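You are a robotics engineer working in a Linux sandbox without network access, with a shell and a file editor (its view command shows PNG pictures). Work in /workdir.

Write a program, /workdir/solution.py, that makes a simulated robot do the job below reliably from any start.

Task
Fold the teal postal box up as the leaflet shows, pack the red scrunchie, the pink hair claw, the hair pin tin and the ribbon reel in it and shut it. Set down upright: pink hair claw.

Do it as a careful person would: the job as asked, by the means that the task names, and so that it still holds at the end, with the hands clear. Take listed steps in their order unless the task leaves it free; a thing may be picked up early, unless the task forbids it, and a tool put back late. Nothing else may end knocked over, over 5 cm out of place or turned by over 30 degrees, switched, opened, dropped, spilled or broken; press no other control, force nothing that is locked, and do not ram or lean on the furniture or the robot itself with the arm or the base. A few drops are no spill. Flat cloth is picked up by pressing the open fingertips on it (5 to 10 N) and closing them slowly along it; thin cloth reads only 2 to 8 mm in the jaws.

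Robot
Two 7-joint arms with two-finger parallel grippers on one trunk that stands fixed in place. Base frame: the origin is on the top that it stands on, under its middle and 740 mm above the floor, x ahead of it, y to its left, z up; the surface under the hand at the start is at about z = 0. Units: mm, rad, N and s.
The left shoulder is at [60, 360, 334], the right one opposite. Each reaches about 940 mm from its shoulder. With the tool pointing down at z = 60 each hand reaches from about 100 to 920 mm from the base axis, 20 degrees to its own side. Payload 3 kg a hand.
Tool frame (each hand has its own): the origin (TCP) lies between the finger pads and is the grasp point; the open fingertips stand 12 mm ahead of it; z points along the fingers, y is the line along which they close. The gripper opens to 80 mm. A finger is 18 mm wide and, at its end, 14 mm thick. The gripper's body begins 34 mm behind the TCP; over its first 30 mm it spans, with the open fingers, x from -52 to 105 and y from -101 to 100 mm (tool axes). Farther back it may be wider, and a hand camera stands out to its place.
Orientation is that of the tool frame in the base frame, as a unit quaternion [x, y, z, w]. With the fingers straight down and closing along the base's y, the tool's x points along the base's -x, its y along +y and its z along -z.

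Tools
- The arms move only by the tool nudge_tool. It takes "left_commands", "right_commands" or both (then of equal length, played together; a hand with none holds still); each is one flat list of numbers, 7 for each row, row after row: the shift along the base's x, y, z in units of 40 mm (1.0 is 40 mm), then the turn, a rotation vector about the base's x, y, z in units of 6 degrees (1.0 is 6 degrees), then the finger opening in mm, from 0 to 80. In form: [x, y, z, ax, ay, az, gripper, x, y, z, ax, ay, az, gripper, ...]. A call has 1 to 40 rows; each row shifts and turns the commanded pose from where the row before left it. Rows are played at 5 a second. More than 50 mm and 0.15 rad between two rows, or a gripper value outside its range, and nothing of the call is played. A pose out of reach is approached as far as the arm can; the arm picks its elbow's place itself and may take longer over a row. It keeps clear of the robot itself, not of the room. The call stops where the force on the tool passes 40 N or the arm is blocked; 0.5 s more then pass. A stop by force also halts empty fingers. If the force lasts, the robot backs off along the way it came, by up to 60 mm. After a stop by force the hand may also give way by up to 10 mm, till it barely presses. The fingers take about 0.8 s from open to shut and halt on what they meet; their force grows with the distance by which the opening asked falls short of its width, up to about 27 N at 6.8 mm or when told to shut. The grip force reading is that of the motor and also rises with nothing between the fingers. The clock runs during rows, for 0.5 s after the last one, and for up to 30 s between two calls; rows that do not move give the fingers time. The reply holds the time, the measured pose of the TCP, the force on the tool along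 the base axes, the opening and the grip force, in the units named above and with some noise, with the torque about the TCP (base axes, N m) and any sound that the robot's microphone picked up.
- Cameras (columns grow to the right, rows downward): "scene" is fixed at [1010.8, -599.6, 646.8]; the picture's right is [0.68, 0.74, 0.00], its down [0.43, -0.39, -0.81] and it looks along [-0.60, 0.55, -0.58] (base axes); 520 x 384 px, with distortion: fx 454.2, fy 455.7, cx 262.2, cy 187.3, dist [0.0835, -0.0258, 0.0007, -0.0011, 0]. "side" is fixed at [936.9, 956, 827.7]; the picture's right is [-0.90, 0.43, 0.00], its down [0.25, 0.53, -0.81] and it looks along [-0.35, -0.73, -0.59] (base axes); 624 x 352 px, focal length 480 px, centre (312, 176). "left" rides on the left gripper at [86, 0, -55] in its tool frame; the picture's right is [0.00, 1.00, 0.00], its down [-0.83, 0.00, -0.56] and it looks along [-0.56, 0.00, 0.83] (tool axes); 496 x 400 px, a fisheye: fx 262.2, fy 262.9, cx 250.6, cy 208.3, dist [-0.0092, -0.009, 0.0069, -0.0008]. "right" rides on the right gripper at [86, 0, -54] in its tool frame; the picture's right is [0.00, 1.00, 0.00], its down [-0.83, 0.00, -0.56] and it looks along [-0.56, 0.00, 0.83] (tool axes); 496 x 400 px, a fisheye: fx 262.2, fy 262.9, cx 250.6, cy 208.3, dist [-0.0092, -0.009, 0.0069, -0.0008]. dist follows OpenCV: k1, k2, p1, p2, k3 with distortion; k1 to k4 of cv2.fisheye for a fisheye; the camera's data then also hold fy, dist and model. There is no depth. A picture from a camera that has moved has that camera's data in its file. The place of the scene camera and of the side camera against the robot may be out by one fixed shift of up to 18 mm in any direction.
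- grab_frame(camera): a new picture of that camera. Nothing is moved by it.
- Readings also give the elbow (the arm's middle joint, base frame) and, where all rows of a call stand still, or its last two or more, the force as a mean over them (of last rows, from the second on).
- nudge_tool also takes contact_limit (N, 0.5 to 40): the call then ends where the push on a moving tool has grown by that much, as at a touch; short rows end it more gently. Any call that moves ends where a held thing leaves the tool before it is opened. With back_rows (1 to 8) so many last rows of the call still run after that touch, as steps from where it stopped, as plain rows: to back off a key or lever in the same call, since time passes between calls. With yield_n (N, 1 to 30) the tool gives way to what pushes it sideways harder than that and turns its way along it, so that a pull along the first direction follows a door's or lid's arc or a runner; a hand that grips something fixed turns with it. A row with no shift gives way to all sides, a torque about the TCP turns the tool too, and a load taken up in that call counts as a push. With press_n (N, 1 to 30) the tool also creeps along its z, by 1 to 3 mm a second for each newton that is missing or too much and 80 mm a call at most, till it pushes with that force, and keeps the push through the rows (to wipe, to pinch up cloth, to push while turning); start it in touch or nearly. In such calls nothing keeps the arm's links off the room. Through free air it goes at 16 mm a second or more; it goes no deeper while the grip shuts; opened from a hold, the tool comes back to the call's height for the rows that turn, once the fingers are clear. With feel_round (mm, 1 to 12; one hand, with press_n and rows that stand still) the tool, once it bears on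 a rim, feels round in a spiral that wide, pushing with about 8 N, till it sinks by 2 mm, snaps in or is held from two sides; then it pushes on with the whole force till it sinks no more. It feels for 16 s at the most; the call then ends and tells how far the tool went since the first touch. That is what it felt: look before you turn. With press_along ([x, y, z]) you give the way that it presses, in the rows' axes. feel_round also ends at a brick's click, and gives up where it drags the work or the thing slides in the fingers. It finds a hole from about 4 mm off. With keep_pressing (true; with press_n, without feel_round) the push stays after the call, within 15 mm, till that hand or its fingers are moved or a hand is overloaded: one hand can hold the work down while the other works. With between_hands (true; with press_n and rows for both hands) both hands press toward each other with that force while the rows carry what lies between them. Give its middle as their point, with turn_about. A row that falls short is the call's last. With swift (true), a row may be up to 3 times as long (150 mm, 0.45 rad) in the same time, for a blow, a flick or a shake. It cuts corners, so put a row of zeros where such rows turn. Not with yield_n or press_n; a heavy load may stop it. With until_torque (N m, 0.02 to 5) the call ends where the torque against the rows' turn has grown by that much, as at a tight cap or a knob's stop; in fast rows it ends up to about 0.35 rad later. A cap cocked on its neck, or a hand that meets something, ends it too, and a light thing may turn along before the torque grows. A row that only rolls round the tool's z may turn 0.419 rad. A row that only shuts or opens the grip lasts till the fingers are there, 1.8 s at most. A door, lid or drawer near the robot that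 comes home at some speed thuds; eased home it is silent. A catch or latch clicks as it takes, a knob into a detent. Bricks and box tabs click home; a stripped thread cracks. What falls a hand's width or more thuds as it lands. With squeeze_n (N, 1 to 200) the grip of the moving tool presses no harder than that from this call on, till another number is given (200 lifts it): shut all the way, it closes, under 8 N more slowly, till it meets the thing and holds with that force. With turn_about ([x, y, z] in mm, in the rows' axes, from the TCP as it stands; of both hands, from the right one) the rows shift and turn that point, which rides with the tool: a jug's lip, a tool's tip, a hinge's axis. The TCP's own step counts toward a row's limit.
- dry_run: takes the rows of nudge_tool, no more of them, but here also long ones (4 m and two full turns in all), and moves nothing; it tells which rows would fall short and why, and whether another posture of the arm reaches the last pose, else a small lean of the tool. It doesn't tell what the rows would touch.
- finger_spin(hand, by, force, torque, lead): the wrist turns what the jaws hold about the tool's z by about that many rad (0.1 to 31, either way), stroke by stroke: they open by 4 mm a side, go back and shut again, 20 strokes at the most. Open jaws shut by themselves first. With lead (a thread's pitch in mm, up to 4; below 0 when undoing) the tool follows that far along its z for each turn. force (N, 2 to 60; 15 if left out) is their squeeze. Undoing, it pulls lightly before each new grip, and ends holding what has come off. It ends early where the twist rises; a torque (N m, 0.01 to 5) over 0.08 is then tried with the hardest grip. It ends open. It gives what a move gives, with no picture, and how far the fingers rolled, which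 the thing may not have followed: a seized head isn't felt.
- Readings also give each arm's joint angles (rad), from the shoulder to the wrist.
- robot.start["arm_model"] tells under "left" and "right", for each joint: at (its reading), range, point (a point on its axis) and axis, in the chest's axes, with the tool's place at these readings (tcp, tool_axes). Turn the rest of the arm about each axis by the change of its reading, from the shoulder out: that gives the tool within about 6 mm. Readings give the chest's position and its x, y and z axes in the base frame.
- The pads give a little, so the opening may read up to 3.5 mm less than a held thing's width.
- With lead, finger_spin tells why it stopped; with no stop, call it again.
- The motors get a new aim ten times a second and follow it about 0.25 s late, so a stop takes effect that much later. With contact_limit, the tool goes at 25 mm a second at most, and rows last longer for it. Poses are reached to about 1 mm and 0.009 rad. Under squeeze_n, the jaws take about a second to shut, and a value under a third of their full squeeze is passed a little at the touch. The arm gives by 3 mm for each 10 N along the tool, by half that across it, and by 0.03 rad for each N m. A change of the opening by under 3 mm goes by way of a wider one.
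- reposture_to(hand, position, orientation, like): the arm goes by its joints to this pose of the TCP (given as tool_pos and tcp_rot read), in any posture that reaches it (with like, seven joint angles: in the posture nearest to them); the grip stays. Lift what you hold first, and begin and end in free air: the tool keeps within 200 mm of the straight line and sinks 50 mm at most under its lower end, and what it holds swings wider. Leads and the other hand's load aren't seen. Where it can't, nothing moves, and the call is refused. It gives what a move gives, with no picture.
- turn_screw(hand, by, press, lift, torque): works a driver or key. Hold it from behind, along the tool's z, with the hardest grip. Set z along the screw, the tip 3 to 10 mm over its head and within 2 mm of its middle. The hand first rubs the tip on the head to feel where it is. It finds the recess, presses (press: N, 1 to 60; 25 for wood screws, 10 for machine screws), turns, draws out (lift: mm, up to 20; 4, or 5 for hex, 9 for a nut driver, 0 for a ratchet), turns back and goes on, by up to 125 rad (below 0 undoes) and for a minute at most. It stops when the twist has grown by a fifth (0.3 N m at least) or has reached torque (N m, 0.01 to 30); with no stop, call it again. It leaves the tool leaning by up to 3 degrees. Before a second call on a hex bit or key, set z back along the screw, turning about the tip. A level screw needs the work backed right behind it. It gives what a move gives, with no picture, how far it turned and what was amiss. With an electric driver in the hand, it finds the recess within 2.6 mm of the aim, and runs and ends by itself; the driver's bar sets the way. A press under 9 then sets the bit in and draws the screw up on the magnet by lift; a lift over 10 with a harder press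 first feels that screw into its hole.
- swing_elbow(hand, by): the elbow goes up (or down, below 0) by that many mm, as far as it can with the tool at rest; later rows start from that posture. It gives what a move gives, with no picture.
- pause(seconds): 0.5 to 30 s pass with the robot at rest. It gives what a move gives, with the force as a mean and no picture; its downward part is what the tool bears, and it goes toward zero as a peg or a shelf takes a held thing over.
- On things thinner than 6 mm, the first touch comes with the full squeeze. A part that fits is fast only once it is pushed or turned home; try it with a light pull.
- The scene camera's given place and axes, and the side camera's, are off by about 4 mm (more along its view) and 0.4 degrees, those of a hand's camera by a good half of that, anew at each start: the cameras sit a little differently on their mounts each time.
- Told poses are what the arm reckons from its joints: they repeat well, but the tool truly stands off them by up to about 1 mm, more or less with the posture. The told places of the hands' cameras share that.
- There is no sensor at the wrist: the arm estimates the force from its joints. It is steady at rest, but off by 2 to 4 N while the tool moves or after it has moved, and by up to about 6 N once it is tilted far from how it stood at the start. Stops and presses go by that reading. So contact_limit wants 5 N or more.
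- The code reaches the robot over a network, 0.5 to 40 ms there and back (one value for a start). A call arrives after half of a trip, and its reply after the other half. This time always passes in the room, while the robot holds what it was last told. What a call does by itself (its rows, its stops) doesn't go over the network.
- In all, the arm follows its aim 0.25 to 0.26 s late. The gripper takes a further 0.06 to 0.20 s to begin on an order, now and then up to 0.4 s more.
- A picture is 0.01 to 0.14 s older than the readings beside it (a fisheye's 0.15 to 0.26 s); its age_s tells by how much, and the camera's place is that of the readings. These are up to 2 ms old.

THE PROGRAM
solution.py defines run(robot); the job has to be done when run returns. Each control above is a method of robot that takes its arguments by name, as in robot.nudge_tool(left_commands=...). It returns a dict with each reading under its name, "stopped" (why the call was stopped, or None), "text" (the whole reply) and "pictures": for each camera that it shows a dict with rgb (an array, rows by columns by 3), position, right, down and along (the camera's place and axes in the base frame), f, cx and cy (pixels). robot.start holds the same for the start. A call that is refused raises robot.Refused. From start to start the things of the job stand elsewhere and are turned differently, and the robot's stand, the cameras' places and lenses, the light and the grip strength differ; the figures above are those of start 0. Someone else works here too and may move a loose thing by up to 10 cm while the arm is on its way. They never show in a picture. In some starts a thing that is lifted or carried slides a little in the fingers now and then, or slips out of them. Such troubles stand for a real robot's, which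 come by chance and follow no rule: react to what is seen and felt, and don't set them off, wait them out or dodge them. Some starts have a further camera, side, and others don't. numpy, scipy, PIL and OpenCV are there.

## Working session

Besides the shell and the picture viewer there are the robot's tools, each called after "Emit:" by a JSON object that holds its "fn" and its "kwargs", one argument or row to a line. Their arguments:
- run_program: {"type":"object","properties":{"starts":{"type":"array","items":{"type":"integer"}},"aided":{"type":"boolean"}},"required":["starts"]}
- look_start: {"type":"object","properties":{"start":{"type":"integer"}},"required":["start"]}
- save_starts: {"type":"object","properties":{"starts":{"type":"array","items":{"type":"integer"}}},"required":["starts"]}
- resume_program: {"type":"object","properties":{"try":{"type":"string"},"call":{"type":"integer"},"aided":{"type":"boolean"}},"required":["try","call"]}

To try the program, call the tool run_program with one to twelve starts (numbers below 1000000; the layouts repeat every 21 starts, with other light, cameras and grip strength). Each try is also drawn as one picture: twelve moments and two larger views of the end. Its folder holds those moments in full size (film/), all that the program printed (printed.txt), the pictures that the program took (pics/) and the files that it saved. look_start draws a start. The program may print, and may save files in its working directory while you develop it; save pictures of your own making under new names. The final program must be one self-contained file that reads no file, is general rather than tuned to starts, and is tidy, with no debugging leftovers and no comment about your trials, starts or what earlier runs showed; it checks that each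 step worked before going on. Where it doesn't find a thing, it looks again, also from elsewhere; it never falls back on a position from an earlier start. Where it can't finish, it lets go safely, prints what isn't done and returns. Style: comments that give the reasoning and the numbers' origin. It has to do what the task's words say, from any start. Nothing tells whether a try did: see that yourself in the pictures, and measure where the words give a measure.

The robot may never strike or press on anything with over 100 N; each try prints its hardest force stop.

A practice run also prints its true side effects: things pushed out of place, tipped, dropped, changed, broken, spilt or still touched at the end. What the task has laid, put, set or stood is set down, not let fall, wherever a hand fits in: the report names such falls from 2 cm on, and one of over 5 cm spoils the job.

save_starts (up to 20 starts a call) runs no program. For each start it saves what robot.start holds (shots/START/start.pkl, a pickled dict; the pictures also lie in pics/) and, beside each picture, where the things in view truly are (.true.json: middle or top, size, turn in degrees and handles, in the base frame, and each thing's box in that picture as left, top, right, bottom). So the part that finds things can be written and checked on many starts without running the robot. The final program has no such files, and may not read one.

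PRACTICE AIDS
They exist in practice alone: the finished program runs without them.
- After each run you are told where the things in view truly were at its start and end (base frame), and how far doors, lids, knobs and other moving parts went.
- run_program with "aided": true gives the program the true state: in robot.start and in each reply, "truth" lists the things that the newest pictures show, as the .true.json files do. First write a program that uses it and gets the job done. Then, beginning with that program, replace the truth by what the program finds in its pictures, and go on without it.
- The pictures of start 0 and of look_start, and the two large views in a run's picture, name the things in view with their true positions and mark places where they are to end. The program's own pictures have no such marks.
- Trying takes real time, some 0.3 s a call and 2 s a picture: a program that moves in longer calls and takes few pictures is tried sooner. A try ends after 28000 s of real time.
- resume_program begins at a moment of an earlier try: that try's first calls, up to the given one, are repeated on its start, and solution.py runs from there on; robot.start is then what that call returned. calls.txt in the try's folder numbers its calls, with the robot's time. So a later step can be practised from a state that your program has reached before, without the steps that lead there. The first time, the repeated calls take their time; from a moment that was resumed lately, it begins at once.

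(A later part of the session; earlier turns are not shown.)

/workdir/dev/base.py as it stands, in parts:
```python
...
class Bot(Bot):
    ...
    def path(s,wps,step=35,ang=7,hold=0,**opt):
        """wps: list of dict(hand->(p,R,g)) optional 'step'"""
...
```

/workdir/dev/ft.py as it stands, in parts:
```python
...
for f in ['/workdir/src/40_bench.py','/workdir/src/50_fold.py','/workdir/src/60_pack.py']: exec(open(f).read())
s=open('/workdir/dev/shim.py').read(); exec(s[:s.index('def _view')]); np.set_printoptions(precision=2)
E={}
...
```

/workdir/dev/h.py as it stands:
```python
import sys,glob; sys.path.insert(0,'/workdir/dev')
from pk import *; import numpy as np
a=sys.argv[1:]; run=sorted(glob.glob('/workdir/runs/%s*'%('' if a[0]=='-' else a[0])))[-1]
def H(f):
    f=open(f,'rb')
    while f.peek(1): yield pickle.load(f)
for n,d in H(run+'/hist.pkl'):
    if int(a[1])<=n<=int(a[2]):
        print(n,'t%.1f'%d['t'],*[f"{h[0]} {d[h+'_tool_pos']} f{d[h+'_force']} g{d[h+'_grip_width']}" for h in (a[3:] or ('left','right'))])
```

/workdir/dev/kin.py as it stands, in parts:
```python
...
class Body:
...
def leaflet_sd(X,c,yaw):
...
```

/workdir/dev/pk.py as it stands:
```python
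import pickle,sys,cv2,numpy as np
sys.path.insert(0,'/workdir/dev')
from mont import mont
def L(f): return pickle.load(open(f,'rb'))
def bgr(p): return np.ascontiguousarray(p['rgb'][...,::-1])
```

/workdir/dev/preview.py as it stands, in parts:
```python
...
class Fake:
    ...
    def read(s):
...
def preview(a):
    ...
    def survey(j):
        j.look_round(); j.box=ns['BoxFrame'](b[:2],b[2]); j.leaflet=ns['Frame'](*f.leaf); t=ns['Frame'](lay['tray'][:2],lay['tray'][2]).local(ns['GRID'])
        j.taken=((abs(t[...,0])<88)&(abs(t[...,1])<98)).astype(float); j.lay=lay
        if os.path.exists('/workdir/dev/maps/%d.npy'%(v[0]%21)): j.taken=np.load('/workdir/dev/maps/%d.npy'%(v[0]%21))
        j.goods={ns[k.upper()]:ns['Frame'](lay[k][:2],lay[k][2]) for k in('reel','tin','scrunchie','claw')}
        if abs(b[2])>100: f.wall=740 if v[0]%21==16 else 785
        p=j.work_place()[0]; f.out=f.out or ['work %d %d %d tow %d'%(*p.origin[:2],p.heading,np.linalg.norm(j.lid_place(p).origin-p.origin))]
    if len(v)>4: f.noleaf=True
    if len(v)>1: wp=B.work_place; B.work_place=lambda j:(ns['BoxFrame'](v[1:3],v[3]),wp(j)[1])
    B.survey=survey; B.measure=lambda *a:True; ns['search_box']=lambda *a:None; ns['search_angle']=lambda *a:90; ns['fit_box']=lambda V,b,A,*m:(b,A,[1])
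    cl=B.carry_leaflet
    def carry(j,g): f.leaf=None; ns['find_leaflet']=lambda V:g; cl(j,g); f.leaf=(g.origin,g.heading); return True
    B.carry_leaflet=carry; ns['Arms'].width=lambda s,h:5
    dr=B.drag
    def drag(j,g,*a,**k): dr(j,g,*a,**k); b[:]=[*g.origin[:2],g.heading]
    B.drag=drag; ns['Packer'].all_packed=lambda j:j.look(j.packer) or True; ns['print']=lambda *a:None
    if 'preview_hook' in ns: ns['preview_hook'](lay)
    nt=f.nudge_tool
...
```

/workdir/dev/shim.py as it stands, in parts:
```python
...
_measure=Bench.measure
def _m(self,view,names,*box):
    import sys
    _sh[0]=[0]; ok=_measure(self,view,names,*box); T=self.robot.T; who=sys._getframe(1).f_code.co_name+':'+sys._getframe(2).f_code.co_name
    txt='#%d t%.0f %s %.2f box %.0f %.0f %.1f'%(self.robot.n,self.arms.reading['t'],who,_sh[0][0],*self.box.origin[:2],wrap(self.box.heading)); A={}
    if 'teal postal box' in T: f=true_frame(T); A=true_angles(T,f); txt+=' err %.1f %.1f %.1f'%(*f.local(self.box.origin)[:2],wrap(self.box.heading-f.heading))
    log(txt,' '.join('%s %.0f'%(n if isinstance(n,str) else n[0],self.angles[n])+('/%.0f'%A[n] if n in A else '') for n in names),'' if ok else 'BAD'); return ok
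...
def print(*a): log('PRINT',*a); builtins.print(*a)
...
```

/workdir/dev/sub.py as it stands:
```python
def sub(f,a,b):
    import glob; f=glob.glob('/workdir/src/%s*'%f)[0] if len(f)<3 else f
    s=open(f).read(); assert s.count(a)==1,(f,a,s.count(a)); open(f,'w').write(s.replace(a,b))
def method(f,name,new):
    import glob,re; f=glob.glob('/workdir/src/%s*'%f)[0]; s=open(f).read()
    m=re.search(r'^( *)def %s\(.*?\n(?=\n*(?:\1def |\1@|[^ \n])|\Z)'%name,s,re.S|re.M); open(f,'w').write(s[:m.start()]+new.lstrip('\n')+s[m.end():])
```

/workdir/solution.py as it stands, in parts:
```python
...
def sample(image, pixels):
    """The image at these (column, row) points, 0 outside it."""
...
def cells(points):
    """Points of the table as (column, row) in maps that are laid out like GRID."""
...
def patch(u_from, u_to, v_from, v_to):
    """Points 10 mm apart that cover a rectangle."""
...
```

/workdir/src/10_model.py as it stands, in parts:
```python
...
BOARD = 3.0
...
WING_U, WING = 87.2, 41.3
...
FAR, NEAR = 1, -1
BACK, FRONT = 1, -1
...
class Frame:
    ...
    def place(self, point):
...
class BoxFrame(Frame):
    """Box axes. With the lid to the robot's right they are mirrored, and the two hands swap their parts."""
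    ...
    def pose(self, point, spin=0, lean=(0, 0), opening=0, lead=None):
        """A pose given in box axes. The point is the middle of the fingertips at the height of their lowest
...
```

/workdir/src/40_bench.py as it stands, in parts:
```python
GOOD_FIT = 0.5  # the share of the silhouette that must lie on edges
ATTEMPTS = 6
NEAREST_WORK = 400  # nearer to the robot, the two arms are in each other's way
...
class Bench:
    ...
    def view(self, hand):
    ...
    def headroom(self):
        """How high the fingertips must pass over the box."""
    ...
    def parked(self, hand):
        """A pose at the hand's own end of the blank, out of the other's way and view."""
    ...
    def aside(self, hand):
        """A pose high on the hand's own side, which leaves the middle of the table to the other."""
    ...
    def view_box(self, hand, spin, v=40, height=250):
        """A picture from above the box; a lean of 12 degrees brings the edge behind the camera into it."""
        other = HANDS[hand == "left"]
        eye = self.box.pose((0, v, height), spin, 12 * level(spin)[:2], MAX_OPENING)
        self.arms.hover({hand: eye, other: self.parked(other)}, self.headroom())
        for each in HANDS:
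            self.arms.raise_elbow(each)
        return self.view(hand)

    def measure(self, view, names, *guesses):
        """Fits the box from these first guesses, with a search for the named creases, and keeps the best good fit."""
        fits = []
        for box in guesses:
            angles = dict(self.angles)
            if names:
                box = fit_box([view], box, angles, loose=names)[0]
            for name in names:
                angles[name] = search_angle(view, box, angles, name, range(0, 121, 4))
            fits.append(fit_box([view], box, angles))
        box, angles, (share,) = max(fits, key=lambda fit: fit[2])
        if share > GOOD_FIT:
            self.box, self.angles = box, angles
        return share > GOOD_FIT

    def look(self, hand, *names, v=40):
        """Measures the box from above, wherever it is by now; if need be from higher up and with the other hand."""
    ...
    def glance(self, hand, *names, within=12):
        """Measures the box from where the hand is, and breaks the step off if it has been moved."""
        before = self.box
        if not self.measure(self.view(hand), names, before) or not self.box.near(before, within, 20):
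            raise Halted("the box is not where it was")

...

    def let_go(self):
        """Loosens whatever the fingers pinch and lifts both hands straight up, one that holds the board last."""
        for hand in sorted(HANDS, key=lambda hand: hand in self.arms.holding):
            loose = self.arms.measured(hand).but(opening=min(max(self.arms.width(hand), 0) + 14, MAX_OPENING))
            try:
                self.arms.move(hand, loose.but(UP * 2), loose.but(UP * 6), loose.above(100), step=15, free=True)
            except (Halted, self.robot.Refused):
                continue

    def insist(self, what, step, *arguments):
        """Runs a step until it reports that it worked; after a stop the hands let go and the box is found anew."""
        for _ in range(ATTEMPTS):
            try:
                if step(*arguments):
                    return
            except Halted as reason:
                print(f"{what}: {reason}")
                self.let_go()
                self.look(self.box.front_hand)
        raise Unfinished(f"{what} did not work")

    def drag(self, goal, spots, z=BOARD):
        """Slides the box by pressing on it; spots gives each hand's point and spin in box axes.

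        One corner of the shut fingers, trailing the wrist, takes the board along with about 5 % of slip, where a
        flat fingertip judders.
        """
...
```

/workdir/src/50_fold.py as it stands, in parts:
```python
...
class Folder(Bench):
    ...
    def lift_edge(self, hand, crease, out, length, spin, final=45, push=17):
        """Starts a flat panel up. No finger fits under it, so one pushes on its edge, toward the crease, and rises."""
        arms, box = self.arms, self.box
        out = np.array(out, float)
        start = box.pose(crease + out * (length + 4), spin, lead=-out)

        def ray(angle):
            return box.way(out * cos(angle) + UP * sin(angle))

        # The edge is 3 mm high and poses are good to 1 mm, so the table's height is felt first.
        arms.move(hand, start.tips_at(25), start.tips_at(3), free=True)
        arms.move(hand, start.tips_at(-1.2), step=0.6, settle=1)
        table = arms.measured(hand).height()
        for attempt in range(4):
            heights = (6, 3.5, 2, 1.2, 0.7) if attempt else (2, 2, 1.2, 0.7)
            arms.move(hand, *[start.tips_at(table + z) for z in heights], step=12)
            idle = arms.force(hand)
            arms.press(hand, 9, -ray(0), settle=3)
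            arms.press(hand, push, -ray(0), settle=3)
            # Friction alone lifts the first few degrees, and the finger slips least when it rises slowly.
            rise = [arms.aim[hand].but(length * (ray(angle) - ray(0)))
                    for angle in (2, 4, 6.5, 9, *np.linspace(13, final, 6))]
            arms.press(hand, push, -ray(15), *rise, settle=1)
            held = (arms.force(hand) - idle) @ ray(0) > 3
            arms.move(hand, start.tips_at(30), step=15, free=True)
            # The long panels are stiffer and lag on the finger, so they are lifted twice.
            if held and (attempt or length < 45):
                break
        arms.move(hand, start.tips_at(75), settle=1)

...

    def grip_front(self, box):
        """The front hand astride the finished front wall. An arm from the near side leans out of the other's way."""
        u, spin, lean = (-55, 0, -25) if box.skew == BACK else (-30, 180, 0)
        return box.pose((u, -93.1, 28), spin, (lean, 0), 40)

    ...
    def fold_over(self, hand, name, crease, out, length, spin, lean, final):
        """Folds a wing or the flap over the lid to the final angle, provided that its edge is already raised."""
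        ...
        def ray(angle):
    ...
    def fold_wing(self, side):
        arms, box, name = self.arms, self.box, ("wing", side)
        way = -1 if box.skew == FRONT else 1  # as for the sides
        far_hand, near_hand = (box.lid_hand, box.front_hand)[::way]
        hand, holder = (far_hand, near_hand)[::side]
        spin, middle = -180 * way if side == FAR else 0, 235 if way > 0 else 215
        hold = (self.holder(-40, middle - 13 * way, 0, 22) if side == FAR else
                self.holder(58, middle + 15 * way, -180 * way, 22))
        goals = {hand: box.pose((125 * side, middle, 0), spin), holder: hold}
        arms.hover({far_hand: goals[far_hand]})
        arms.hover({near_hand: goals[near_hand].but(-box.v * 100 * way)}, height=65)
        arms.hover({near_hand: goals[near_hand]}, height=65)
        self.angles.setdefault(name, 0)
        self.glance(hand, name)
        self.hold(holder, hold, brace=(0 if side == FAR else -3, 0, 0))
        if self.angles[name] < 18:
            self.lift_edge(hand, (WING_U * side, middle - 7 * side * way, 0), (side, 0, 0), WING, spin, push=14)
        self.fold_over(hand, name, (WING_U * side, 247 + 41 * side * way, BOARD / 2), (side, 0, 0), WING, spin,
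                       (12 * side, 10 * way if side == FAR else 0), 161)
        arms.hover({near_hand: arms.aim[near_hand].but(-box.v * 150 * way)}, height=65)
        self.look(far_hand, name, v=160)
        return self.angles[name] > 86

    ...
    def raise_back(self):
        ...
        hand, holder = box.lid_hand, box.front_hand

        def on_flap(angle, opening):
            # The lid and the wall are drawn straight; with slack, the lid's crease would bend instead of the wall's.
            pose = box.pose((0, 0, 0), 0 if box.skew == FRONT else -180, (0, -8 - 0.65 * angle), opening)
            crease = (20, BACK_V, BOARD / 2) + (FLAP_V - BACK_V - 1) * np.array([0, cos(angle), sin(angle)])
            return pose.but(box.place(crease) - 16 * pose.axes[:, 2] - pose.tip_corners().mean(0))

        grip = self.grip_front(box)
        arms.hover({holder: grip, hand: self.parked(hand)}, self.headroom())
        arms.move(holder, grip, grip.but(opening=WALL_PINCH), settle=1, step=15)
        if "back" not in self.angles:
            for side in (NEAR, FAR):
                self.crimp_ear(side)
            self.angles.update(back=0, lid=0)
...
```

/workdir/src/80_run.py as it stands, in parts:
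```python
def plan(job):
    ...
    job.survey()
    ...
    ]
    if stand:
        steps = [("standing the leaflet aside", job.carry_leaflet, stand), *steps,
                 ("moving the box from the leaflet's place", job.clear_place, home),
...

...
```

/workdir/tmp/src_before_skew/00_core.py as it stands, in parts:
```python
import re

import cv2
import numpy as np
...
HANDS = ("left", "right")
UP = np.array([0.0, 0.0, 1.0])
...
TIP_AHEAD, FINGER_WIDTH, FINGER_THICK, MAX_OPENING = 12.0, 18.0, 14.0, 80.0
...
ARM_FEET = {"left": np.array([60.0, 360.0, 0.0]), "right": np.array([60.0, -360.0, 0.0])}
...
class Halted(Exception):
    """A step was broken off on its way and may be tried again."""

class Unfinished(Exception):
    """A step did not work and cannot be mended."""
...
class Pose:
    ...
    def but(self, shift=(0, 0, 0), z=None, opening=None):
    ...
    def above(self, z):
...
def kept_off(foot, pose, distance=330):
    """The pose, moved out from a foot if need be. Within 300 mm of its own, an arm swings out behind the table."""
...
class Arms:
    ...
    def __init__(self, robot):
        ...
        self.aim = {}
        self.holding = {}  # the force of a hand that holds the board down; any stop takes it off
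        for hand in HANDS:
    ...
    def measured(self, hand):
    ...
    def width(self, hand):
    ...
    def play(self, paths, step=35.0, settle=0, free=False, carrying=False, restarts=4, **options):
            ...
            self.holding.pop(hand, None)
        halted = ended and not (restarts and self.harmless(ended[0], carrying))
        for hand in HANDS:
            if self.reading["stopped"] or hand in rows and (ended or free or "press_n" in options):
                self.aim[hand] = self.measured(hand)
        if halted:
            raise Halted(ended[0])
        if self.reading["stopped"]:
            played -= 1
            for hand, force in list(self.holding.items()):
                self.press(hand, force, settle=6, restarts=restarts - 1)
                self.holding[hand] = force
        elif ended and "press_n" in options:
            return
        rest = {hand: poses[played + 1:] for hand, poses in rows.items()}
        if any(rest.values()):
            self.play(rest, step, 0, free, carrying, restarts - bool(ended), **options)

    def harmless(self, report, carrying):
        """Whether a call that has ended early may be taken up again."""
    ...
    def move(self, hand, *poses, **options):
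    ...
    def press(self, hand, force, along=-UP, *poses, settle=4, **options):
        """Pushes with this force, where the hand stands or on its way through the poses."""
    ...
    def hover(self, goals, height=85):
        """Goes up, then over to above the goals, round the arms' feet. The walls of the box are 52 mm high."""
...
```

```bash
cd /workdir && python3 dev/h.py 087_start11 100 124 | cut -c1-130; grep -E "side|calib" runs/087_start11/log.txt | cut -c1-120; python3 dev/h.py 087_start6 83 100 | cut -c1-130; python3 dev/near.py 087_start6 94
cat > tmp/t.py <<'E'
import sys,glob; sys.path.insert(0,'/workdir/dev')
from pk import *; from kin import *
st=L('/workdir/shots/19/start.pkl'); k=Kin(st,'right')
b=Body(k,np.array([0.82, 0.38, -0.29, 2.831, -0.538, -0.304, 0.302]),0)
print(leaflet_sd(b.M,(169,-220),136),[round(leaflet_sd(x[None],(169,-220),136)) for x in b.S])
for f in sorted(glob.glob('runs/087_start19/s*.pkl'))[::12]:
    t=L(f)[1].get('box leaflet'); print(f[-14:],t and (t['centre'],t['yaw']))
E
python3 tmp/t.py
```

```text
100 t189.7 l [374.3, 55.5, 14.6] f[1.5, -0.7, 0.1] g0.0 r [585.1, 20.7, 16.2] f[0.0, -3.6, 19.7] g79.8
101 t191.8 l [374.7, 55.8, 12.2] f[1.0, 0.7, 2.8] g0.0 r [585.1, 20.8, 16.2] f[0.0, -3.9, 20.3] g79.8
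102 t193.1 l [374.7, 55.9, 13.5] f[1.8, 0.1, 0.0] g0.0 r [585.1, 20.8, 16.2] f[-0.1, -3.6, 20.3] g79.8
103 t194.4 l [379.7, 56.2, 12.8] f[-10.4, 1.8, 3.7] g0.0 r [585.6, 20.9, 16.2] f[1.1, -3.6, 20.7] g79.8
104 t195.8 l [382.2, 56.6, 12.7] f[-14.0, 1.7, 2.6] g0.0 r [587.6, 21.2, 16.2] f[7.1, -1.9, 16.7] g79.8
105 t198.5 l [401.9, 56.6, 48.7] f[-0.9, 0.2, -0.7] g0.0 r [588.4, 20.5, 16.1] f[5.1, -2.4, 18.7] g79.8
106 t199.9 l [375.1, 55.8, 42.2] f[3.1, 0.1, 0.5] g0.0 r [588.2, 20.6, 16.4] f[-1.6, -1.2, 0.7] g79.8
107 t201.8 l [374.3, 55.4, 12.2] f[1.1, 0.6, 2.0] g0.0 r [588.2, 20.6, 16.4] f[-2.1, -0.9, -0.1] g79.8
108 t203.2 l [385.6, 55.8, 12.5] f[-0.1, 0.5, 0.0] g0.0 r [588.2, 20.6, 16.4] f[-2.2, -0.9, -0.1] g79.8
109 t204.5 l [404.4, 56.1, 12.6] f[-0.1, 0.9, 0.6] g0.0 r [588.3, 20.6, 16.4] f[-0.7, -0.3, -0.9] g79.8
110 t206.2 l [426.4, 56.6, 19.4] f[0.7, 0.9, -0.2] g0.0 r [588.2, 20.6, 16.4] f[-1.6, -1.6, -0.7] g79.8
111 t207.6 l [373.8, 56.2, 42.1] f[2.2, -0.2, 0.4] g0.0 r [588.2, 20.6, 16.4] f[-1.3, -0.9, -0.5] g79.8
112 t209.3 l [374.6, 55.3, 12.4] f[1.4, -0.6, 0.9] g0.0 r [588.2, 20.6, 16.4] f[-1.8, -1.9, -0.9] g79.8
113 t210.6 l [387.9, 56.0, 12.5] f[0.2, -0.7, 0.0] g0.0 r [588.2, 20.6, 16.4] f[-2.2, -1.7, -0.1] g79.8
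114 t211.9 l [409.0, 55.8, 12.2] f[0.2, -0.4, -0.6] g0.0 r [588.2, 20.6, 16.4] f[-2.4, -1.5, -0.6] g79.8
115 t213.4 l [425.8, 56.6, 14.8] f[-0.5, 0.1, 0.0] g0.0 r [588.3, 20.7, 16.4] f[-2.4, -1.3, -0.4] g79.8
116 t214.8 l [374.0, 55.3, 42.0] f[1.7, 0.2, 0.6] g0.0 r [588.2, 20.6, 16.4] f[-1.3, -1.3, -0.6] g79.8
117 t216.5 l [374.3, 55.5, 12.8] f[1.4, 0.9, 1.3] g0.0 r [588.2, 20.6, 16.4] f[-1.1, -1.4, -0.9] g79.8
118 t217.8 l [388.3, 55.9, 12.9] f[0.4, 1.2, 0.8] g0.0 r [588.2, 20.6, 16.4] f[-1.2, -1.5, -1.1] g79.8
119 t219.1 l [411.5, 56.5, 12.5] f[0.4, 0.7, 1.5] g0.0 r [588.2, 20.6, 16.4] f[-1.1, -1.8, -0.9] g79.8
120 t220.3 l [423.9, 56.5, 14.0] f[0.5, 0.6, 0.8] g0.0 r [588.2, 20.6, 16.4] f[-0.7, -1.4, -1.1] g79.8
121 t221.6 l [374.2, 56.3, 41.9] f[1.9, -0.2, 0.3] g0.0 r [588.2, 20.6, 16.4] f[-0.5, -0.9, -0.5] g79.8
122 t222.7 l [373.8, 56.1, 86.8] f[1.4, 0.1, -0.5] g0.0 r [588.3, 20.6, 16.4] f[-0.2, -1.5, -0.9] g79.8
124 t224.4 l [365.8, 130.0, 31.2] f[0.0, -0.9, 1.2] g0.0 r [587.9, 21.0, 16.5] f[-1.9, -0.8, 1.4] g79.8
#43 t82 glance:raise_side 0.96 box 518 49 2.9 err -1.8 -0.1 0.1 side 0/0 
PRINT raising the far side: stopped in row 6 (right hand): the force on the tool passed its limit at 43 N (the readings 
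#63 t115 glance:raise_side 0.88 box 512 46 2.3 err -5.6 -2.1 0.2 side 20/24 
#73 t143 look:raise_side 0.96 box 516 47 2.0 err -0.5 -0.4 0.0 side 84/84 
#77 t152 glance:raise_side 0.92 box 518 47 2.0 err 1.5 -0.8 0.0 side 1/0 
PRINT raising the near side: stopped in row 5 (right hand): the force on the tool passed its limit at 40 N (the readings
#96 t184 glance:raise_side 0.88 box 529 49 1.0 err 1.2 -0.2 -0.0 side 2/1 
#123 t223 glance:raise_side 0.58 box 529 46 2.8 err -46.3 -6.4 0.8 side 120/18 
#130 t246 look:raise_side 0.95 box 575 53 2.1 err 0.4 -0.5 -0.0 side 19/18 
#134 t254 glance:raise_side 0.95 box 576 54 1.9 err 1.7 0.8 -0.2 side 21/18 
#145 t284 look:raise_side 0.96 box 574 54 1.6 err -0.4 -0.3 0.4 side 82/82 
83 t175.4 l [531.4, -15.4, 15.9] f[2.6, 1.9, 19.9] g80.0 r [321.0, -63.5, 14.8] f[1.3, 0.7, -1.1] g0.0
84 t177.5 l [531.4, -15.4, 15.9] f[2.5, 3.1, 20.1] g80.0 r [320.5, -62.2, 12.0] f[1.3, -0.1, 2.3] g0.0
85 t178.8 l [531.4, -15.4, 15.9] f[2.3, 3.2, 20.5] g80.0 r [320.3, -62.3, 13.1] f[0.3, 0.4, -1.0] g0.0
86 t180.1 l [531.7, -15.5, 15.9] f[2.7, 2.7, 19.6] g80.0 r [326.5, -62.4, 12.2] f[-7.8, 0.7, -0.8] g0.0
87 t181.5 l [532.6, -15.1, 16.2] f[-0.1, 1.0, -0.6] g80.0 r [328.8, -62.5, 12.5] f[1.7, 1.3, -1.9] g0.0
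88 t183.4 l [533.3, -15.7, 15.8] f[-4.5, 3.8, 18.9] g80.0 r [328.6, -62.5, 12.6] f[1.4, 1.2, -1.7] g0.0
89 t184.3 l [533.4, -15.7, 16.1] f[-0.4, 0.8, 3.4] g80.0 r [329.8, -62.0, 12.0] f[0.0, 0.8, 0.0] g5.9
90 t186.2 l [534.4, -16.6, 15.9] f[-6.3, 4.4, 19.7] g80.0 r [329.8, -62.1, 12.0] f[-0.1, -0.1, -0.5] g0.0
91 t186.9 l [534.5, -16.6, 15.9] f[-6.7, 4.5, 19.3] g80.0 r [332.0, -62.6, 11.9] f[-1.2, 0.0, -0.3] g0.0
92 t188.3 l [537.4, -16.7, 16.1] f[0.5, 1.5, 1.4] g80.0 r [336.3, -62.8, 13.6] f[0.0, -1.1, 0.0] g0.0
93 t190.2 l [538.4, -17.5, 15.8] f[-6.7, 6.3, 21.9] g80.0 r [336.0, -62.9, 13.6] f[-0.1, -1.1, 0.1] g0.0
94 t192.1 l [538.5, -17.6, 15.8] f[-6.8, 6.0, 21.2] g80.0 r [363.4, -61.7, 38.0] f[-0.1, 0.0, 0.7] g0.0
95 t193.2 l [538.6, -17.7, 15.8] f[-5.3, 5.4, 21.6] g80.0 r [320.2, -63.0, 42.2] f[0.3, -0.2, 0.1] g0.0
96 t195.1 l [538.7, -17.8, 15.8] f[-6.2, 5.1, 21.4] g80.0 r [320.4, -62.9, 12.5] f[-0.1, 0.3, 2.1] g0.0
97 t196.4 l [538.7, -17.8, 15.8] f[-5.2, 5.0, 20.6] g80.0 r [332.0, -62.3, 13.0] f[-1.0, -0.8, 1.7] g0.0
98 t197.7 l [541.2, -18.1, 15.9] f[1.5, 1.8, 16.9] g80.0 r [342.2, -62.1, 12.1] f[-9.6, -1.8, 0.2] g0.0
99 t200.6 l [544.4, -16.6, 15.9] f[10.5, 2.0, 17.0] g80.0 r [357.9, -62.2, 42.2] f[-14.2, -3.2, 5.4] g0.0
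100 t201.8 l [543.0, -17.0, 15.7] f[6.7, 2.2, 17.2] g80.0 r [325.2, -61.5, 42.3] f[0.2, -0.2, -0.8] g0.0
94 arms -6 [456. -11. 236.  58.] [363. -62. 245.  54.] self 390 193 xmax [array([657., -24.,  68.,   0.]), array([473., -68., 106.,   0.])]
   [0.401, 0.754, 0.257, 1.857, -0.152, 0.665, -2.372] [0.494, 0.349, 0.211, 2.599, -0.354, 0.213, -2.15]
   ["right hand out of reach, approached as far as the arm can: row 6 (row 6: the arm would meet the robot's body; short by 4.0 mm and 0.0 rad)"]
0.6015932331471205 [92, 100, 107, 115, 123, 153, 170, 104, 64, 24, 1, 9, 51, 94, 136, 124, 161, 203, 267, 276, 266, 294, 221, 148, 74, 12, 5, 5, 5, 5]
/s002_left.pkl ([169.0, -220.0, 133.0], 136.0)
/s044_left.pkl ([169.0, -220.0, 133.0], 136.0)
s178_right.pkl ([169.0, -220.0, 133.0], 136.0)
s290_right.pkl ([167.0, -222.0, 133.0], 136.0)
s354_right.pkl ([167.0, -222.0, 133.0], 136.0)
s466_right.pkl ([167.0, -222.0, 133.0], 136.0)
```

```bash
cd /workdir && cat > tmp/e.py <<'E'
import sys; sys.path.insert(0,'dev')
from sub import *
sub('00','''class Unfinished(Exception):''','''class OutOfReach(Halted):
    """An arm fell short of its aim without touching anything."""


class Unfinished(Exception):''')
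sub('00','''        if halted:
            raise Halted(ended[0])
        if self.reading["stopped"]:
            played -= 1
            for hand, force in list(self.holding.items()):
                self.press(hand, force, settle=6, restarts=restarts - 1)
                self.holding[hand] = force
        elif ended and "press_n" in options:
            return
''','''        if halted:
            raise (Halted if stopped else OutOfReach)(ended[0])
        # A stop takes the push off a hand that holds the board down, and so does dodging the other arm.
        for hand, force in list(self.holding.items()):
            if stopped or self.force(hand)[2] < force / 3:
                self.aim[hand] = self.measured(hand)
                self.press(hand, force, settle=6, restarts=restarts - 1)
                self.holding[hand] = force
        if stopped:
            played -= 1
        elif ended and "press_n" in options:
            return
''')
sub('00','''        halted = ended and not (restarts and self.harmless(ended[0], carrying))
        for hand in HANDS:
            if self.reading["stopped"] or''','''        stopped, halted = self.reading["stopped"], ended and not (restarts > 0 and self.harmless(ended[0], carrying))
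        for hand in HANDS:
            if stopped or''')
sub('00','''  # the force of a hand that holds the board down; any stop takes it off''','''  # the force of a hand that holds the board down''')
sub('40','ATTEMPTS = 6','ATTEMPTS = 8')
sub('40','''        self.arms.hover({hand: eye, other: self.parked(other)}, self.headroom())
''','''        with suppress(OutOfReach):  # a picture from a little short of the place will do
            self.arms.hover({hand: eye, other: self.parked(other)}, self.headroom())
''')
sub('00','import re\n','import re\nfrom contextlib import suppress\n')
sub('40','''    def measure(self, view, names, *guesses):''','''    def measure(self, view, names, *guesses, up_to=120):''')
sub('40','range(0, 121, 4))','range(0, up_to + 1, 4))')
sub('40','''        before = self.box
        if not self.measure(self.view(hand), names, before) or''','''        before, up_to = self.box, int(sum(self.angles[name] for name in names)) + 40
        if not self.measure(self.view(hand), names, before, up_to=up_to) or''')
sub('dev/shim.py','def _m(self,view,names,*box):','def _m(self,view,names,*box,**k):')
sub('dev/shim.py','_measure(self,view,names,*box);','_measure(self,view,names,*box,**k);')
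method('40','let_go','''
    def let_go(self):
        """Loosens whatever the fingers pinch, lifts both hands, one that holds the board last, and parts them."""
        arms = self.arms
        order = sorted(HANDS, key=lambda hand: arms.holding.pop(hand, 0))
        for hand in order:
            loose = arms.measured(hand).but(opening=min(max(arms.width(hand), 0) + 14, MAX_OPENING))
            with suppress(Halted, self.robot.Refused):
                arms.move(hand, loose.but(UP * 2), loose.but(UP * 6), loose.above(100), step=15, free=True)
        if self.box and np.linalg.norm(arms.aim["left"].tcp - arms.aim["right"].tcp) < 300:
            with suppress(Halted, self.robot.Refused):
                arms.hover({hand: kept_off(ARM_FEET[hand], arms.aim[hand].but(self.box.v * 110 * end))
                            for hand, end in ((self.box.front_hand, FRONT), (self.box.lid_hand, BACK))})
''')
method('40','insist','''
    def insist(self, what, step, *arguments):
        """Runs a step until it reports that it worked; after a stop the hands let go and the box is found anew."""
        broken_off = False
        for _ in range(ATTEMPTS):
            try:
                if broken_off:
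                    self.look(self.box.front_hand)
                broken_off = False
                if step(*arguments):
                    return
            except Halted as reason:
                print(f"{what}: {reason}")
                broken_off = True
                self.let_go()
        raise Unfinished(f"{what} did not work")
''')
sub('50','''            # Friction alone lifts''','''            if (start.tcp - arms.aim[hand].tcp) @ ray(0) > 22:
                raise Halted("the board has slid away")
            # Friction alone lifts''')
sub('50','''(-55, 0, -25) if box.skew == BACK''','''(-55, 0, -25) if self.box.skew == BACK''')
sub('50','''        self.fold_over(hand, name, (WING_U * side, 247 + 41 * side * way, BOARD / 2), (side, 0, 0), WING, spin,
                       (12 * side, 10 * way if side == FAR else 0), 161)
''','''        # An arm from the near side has its wrist close to the leaflet and can lean out only a little.
        lean = (12, 10 * way) if side == FAR else (-4 if box.skew else -12, 0)
        crease = (WING_U * side, 247 + 41 * side * way, BOARD / 2)
        self.fold_over(hand, name, crease, (side, 0, 0), WING, spin, lean, 161)
''')
sub('80','''    if stand:
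''','''    if place.skew:
        square = BoxFrame(place.place((-20, -80, 0)), place.heading - 32 * place.skew * place.mirror)
        steps.insert(-2, ("turning the box square to the robot", job.tow, square))
    if stand:
''')
E
python3 tmp/e.py; sh dev/mk < tmp/body; ARMS=5 J3=0.3 python3 dev/preview.py 8 19
```

```text
multiprocessing.pool.RemoteTraceback: 
"""
Traceback (most recent call last):
  File "/workdir/dev/preview.py", line 81, in preview
    f.nudge_tool=nudge; ns['run'](f); o=[]
                        ~~~~~~~~~^^^
  File "solution.py", line 1625, in run
    job.insist(*s)
    ~~~~~~~~~~^^^^
  File "solution.py", line 799, in insist
    if step(*arguments):
       ~~~~^^^^^^^^^^^^
  File "solution.py", line 981, in raise_side
    self.glance(hand, name)
    ~~~~~~~~~~~^^^^^^^^^^^^
  File "solution.py", line 767, in glance
    if not self.measure(self.view(hand), names, before, up_to=up_to) or not self.box.near(before, within, 20):
           ~~~~~~~~~~~~^^^^^^^^^^^^^^^^^^^^^^^^^^^^^^^^^^^^^^^^^^^^^
TypeError: preview.<locals>.<lambda>() got an unexpected keyword argument 'up_to'
"""

The above exception was the direct cause of the following exception:

Traceback (most recent call last):
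  File "/workdir/dev/preview.py", line 94, in <module>
    for r in mp.Pool(2).imap(preview,sys.argv[1:]): print(r)
             ~~~~~~~~~~~~~~~^^^^^^^^^^^^^^^^^^^^^^
TypeError: preview.<locals>.<lambda>() got an unexpected keyword argument 'up_to'
```

```bash
cd /workdir && sed -i 's/B.measure=lambda \*a:True/B.measure=lambda *a,**k:True/' dev/preview.py; ARMS=5 J3=0.3 python3 dev/preview.py 8 19
```

```text
8 t=527 work 552 115 -41 tow 140 fronwall:hold arms=-18@917; fronwall:roll_front arms=-19@1079; fronwall:seat_tabs arms=-6@1140; fronwall:rock_palm arms=-6@1150; theflap:lift_edge arms=3@947; backwall:crimp_ear arms=-17@1241; thelid:push_lid_up lleaf=-12@1228; thelid:shut arms=-14@1306
19 t=551 work 485 -57 46 tow 160 fronwall:roll_front rj7=0@1073 arms=-27@1079; fronwall:hold arms=-31@917; fronwall:seat_tabs arms=-14@1122; fronwall:rock_palm arms=-16@1150; theflap:fold_over lj6=0@1166; backwall:crimp_ear arms=-32@1241; backwall:raise_back arms=-20@1268; backwall:push_lid_up arms=-12@1228; therobo:tow rj5=0@1103; therobo:view_box rj5=2@733 rREACH=-1@733; thegood:view_box rREACH=-1@733; thelid:shut rREACH=-1@1299 arms=-10@1304; thelid:view_box rREACH=-1@733 arms=-26@733
```

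```bash
cd /workdir && cat > tmp/e.py <<'E'
import sys; sys.path.insert(0,'dev')
from sub import *
method('50','grip_front','''
    def grip_front(self, box, aside=0):
        """The front hand astride the finished front wall, shifted and leant toward the near side by aside."""
        return box.pose((-30 - aside, -93.1, 28), 0 if self.box.skew == BACK else 180, (-aside, 0), 40)
''')
sub('50','''        grip = self.grip_front(box)
''','''        grip = self.grip_front(box, aside=25 if box.skew == BACK else 0)
''')
sub('80','''place.place((-20, -80, 0)), place.heading - 32 *''','''place.place((0, -80, 0)), place.heading - 26 *''')
E
python3 tmp/e.py; sh dev/mk < tmp/body; DRAW="thelid:shut:arms thelid:push_lid_up:lleaf" ARMS=5 J3=0.3 python3 dev/preview.py 8;  ARMS=5 J3=0.3 python3 dev/preview.py 19 0
```

```text
8 t=527 work 552 115 -41 tow 140 fronwall:hold arms=-18@917; fronwall:roll_front arms=-19@1079; fronwall:seat_tabs arms=-6@1139; fronwall:rock_palm arms=-6@1149; theflap:lift_edge arms=3@947; backwall:crimp_ear arms=-17@1240; thelid:shut arms=-14@1305
19 t=550 work 485 -57 46 tow 160 fronwall:roll_front rj7=0@1073 arms=-27@1079; fronwall:hold arms=-31@917; fronwall:seat_tabs arms=-14@1121; fronwall:rock_palm arms=-16@1149; theflap:fold_over lj6=0@1165; backwall:crimp_ear arms=-32@1240; backwall:raise_back arms=-20@1267; backwall:push_lid_up arms=-12@1227
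0 t=522 work 517 38 4 tow 80 fronears:fold_ear rj7=5@1016; backears:fold_ear lj7=0@1016; fronwall:hold arms=-19@917; fronwall:roll_front arms=-19@1079; fronwall:seat_tabs arms=-6@1121; fronwall:rock_palm arms=-6@1149; backwall:crimp_ear arms=-17@1240
```

View /workdir/tmp/a.png

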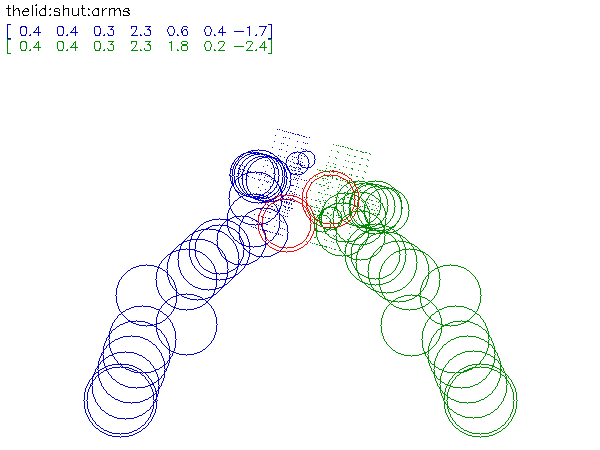

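```bash
cd /workdir && cat > tmp/e.py <<'E'
import sys; sys.path.insert(0,'dev')
from sub import *
sub('80','''place.place((0, -80, 0)), place.heading - 26 *''','''place.place((15 - 25 * place.skew, -80, 0)), place.heading - 33 *''')
E
python3 tmp/e.py; sh dev/mk < tmp/body; ARMS=5 J3=0.3 python3 dev/preview.py 19 8; python3 - <<'E'
import numpy as np
ns={}; exec(open('solution.py').read(),ns); globals().update(ns); import builtins
for k,w in((8,(552,115,-41)),(19,(485,-57,46))):
    m=np.load('dev/maps/%d.npy'%k); p=BoxFrame(w[:2],w[2]); s=BoxFrame(p.place((15-25*p.skew,-80,0)),p.heading-33*p.skew)
    P=patch(-100,100,-100,100); builtins.print(k,s.origin,s.heading,P[sample(m,cells(s.place(P)))>.5][:,:2].tolist())
E
```

```text
19 t=551 work 485 -57 46 tow 160 fronwall:roll_front rj7=0@1073 arms=-27@1079; fronwall:hold arms=-31@917; fronwall:seat_tabs arms=-14@1121; fronwall:rock_palm arms=-16@1149; theflap:fold_over lj6=0@1165; backwall:crimp_ear arms=-32@1240; backwall:raise_back arms=-20@1267; backwall:push_lid_up arms=-12@1227
8 t=528 work 552 115 -41 tow 140 fronwall:hold arms=-18@917; fronwall:roll_front arms=-19@1079; fronwall:seat_tabs arms=-6@1139; fronwall:rock_palm arms=-6@1149; theflap:lift_edge arms=3@947; backwall:crimp_ear arms=-17@1240; thelid:shut arms=-1@1305
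8 [529.7  28.4   0. ] -8.0 [[80, -100], [90, -100], [90, -90], [100, -100], [100, -90], [100, -80], [100, -70]]
19 [ 535.6 -119.8    0. ] 13.0 [[90, 100], [100, 80], [100, 90], [100, 100]]
```

```bash
cd /workdir && sed -i 's/15 - 25 \* place.skew/6 - 26 * place.skew/' src/80_run.py; sh dev/mk < tmp/body
```

```text
(no output)
```

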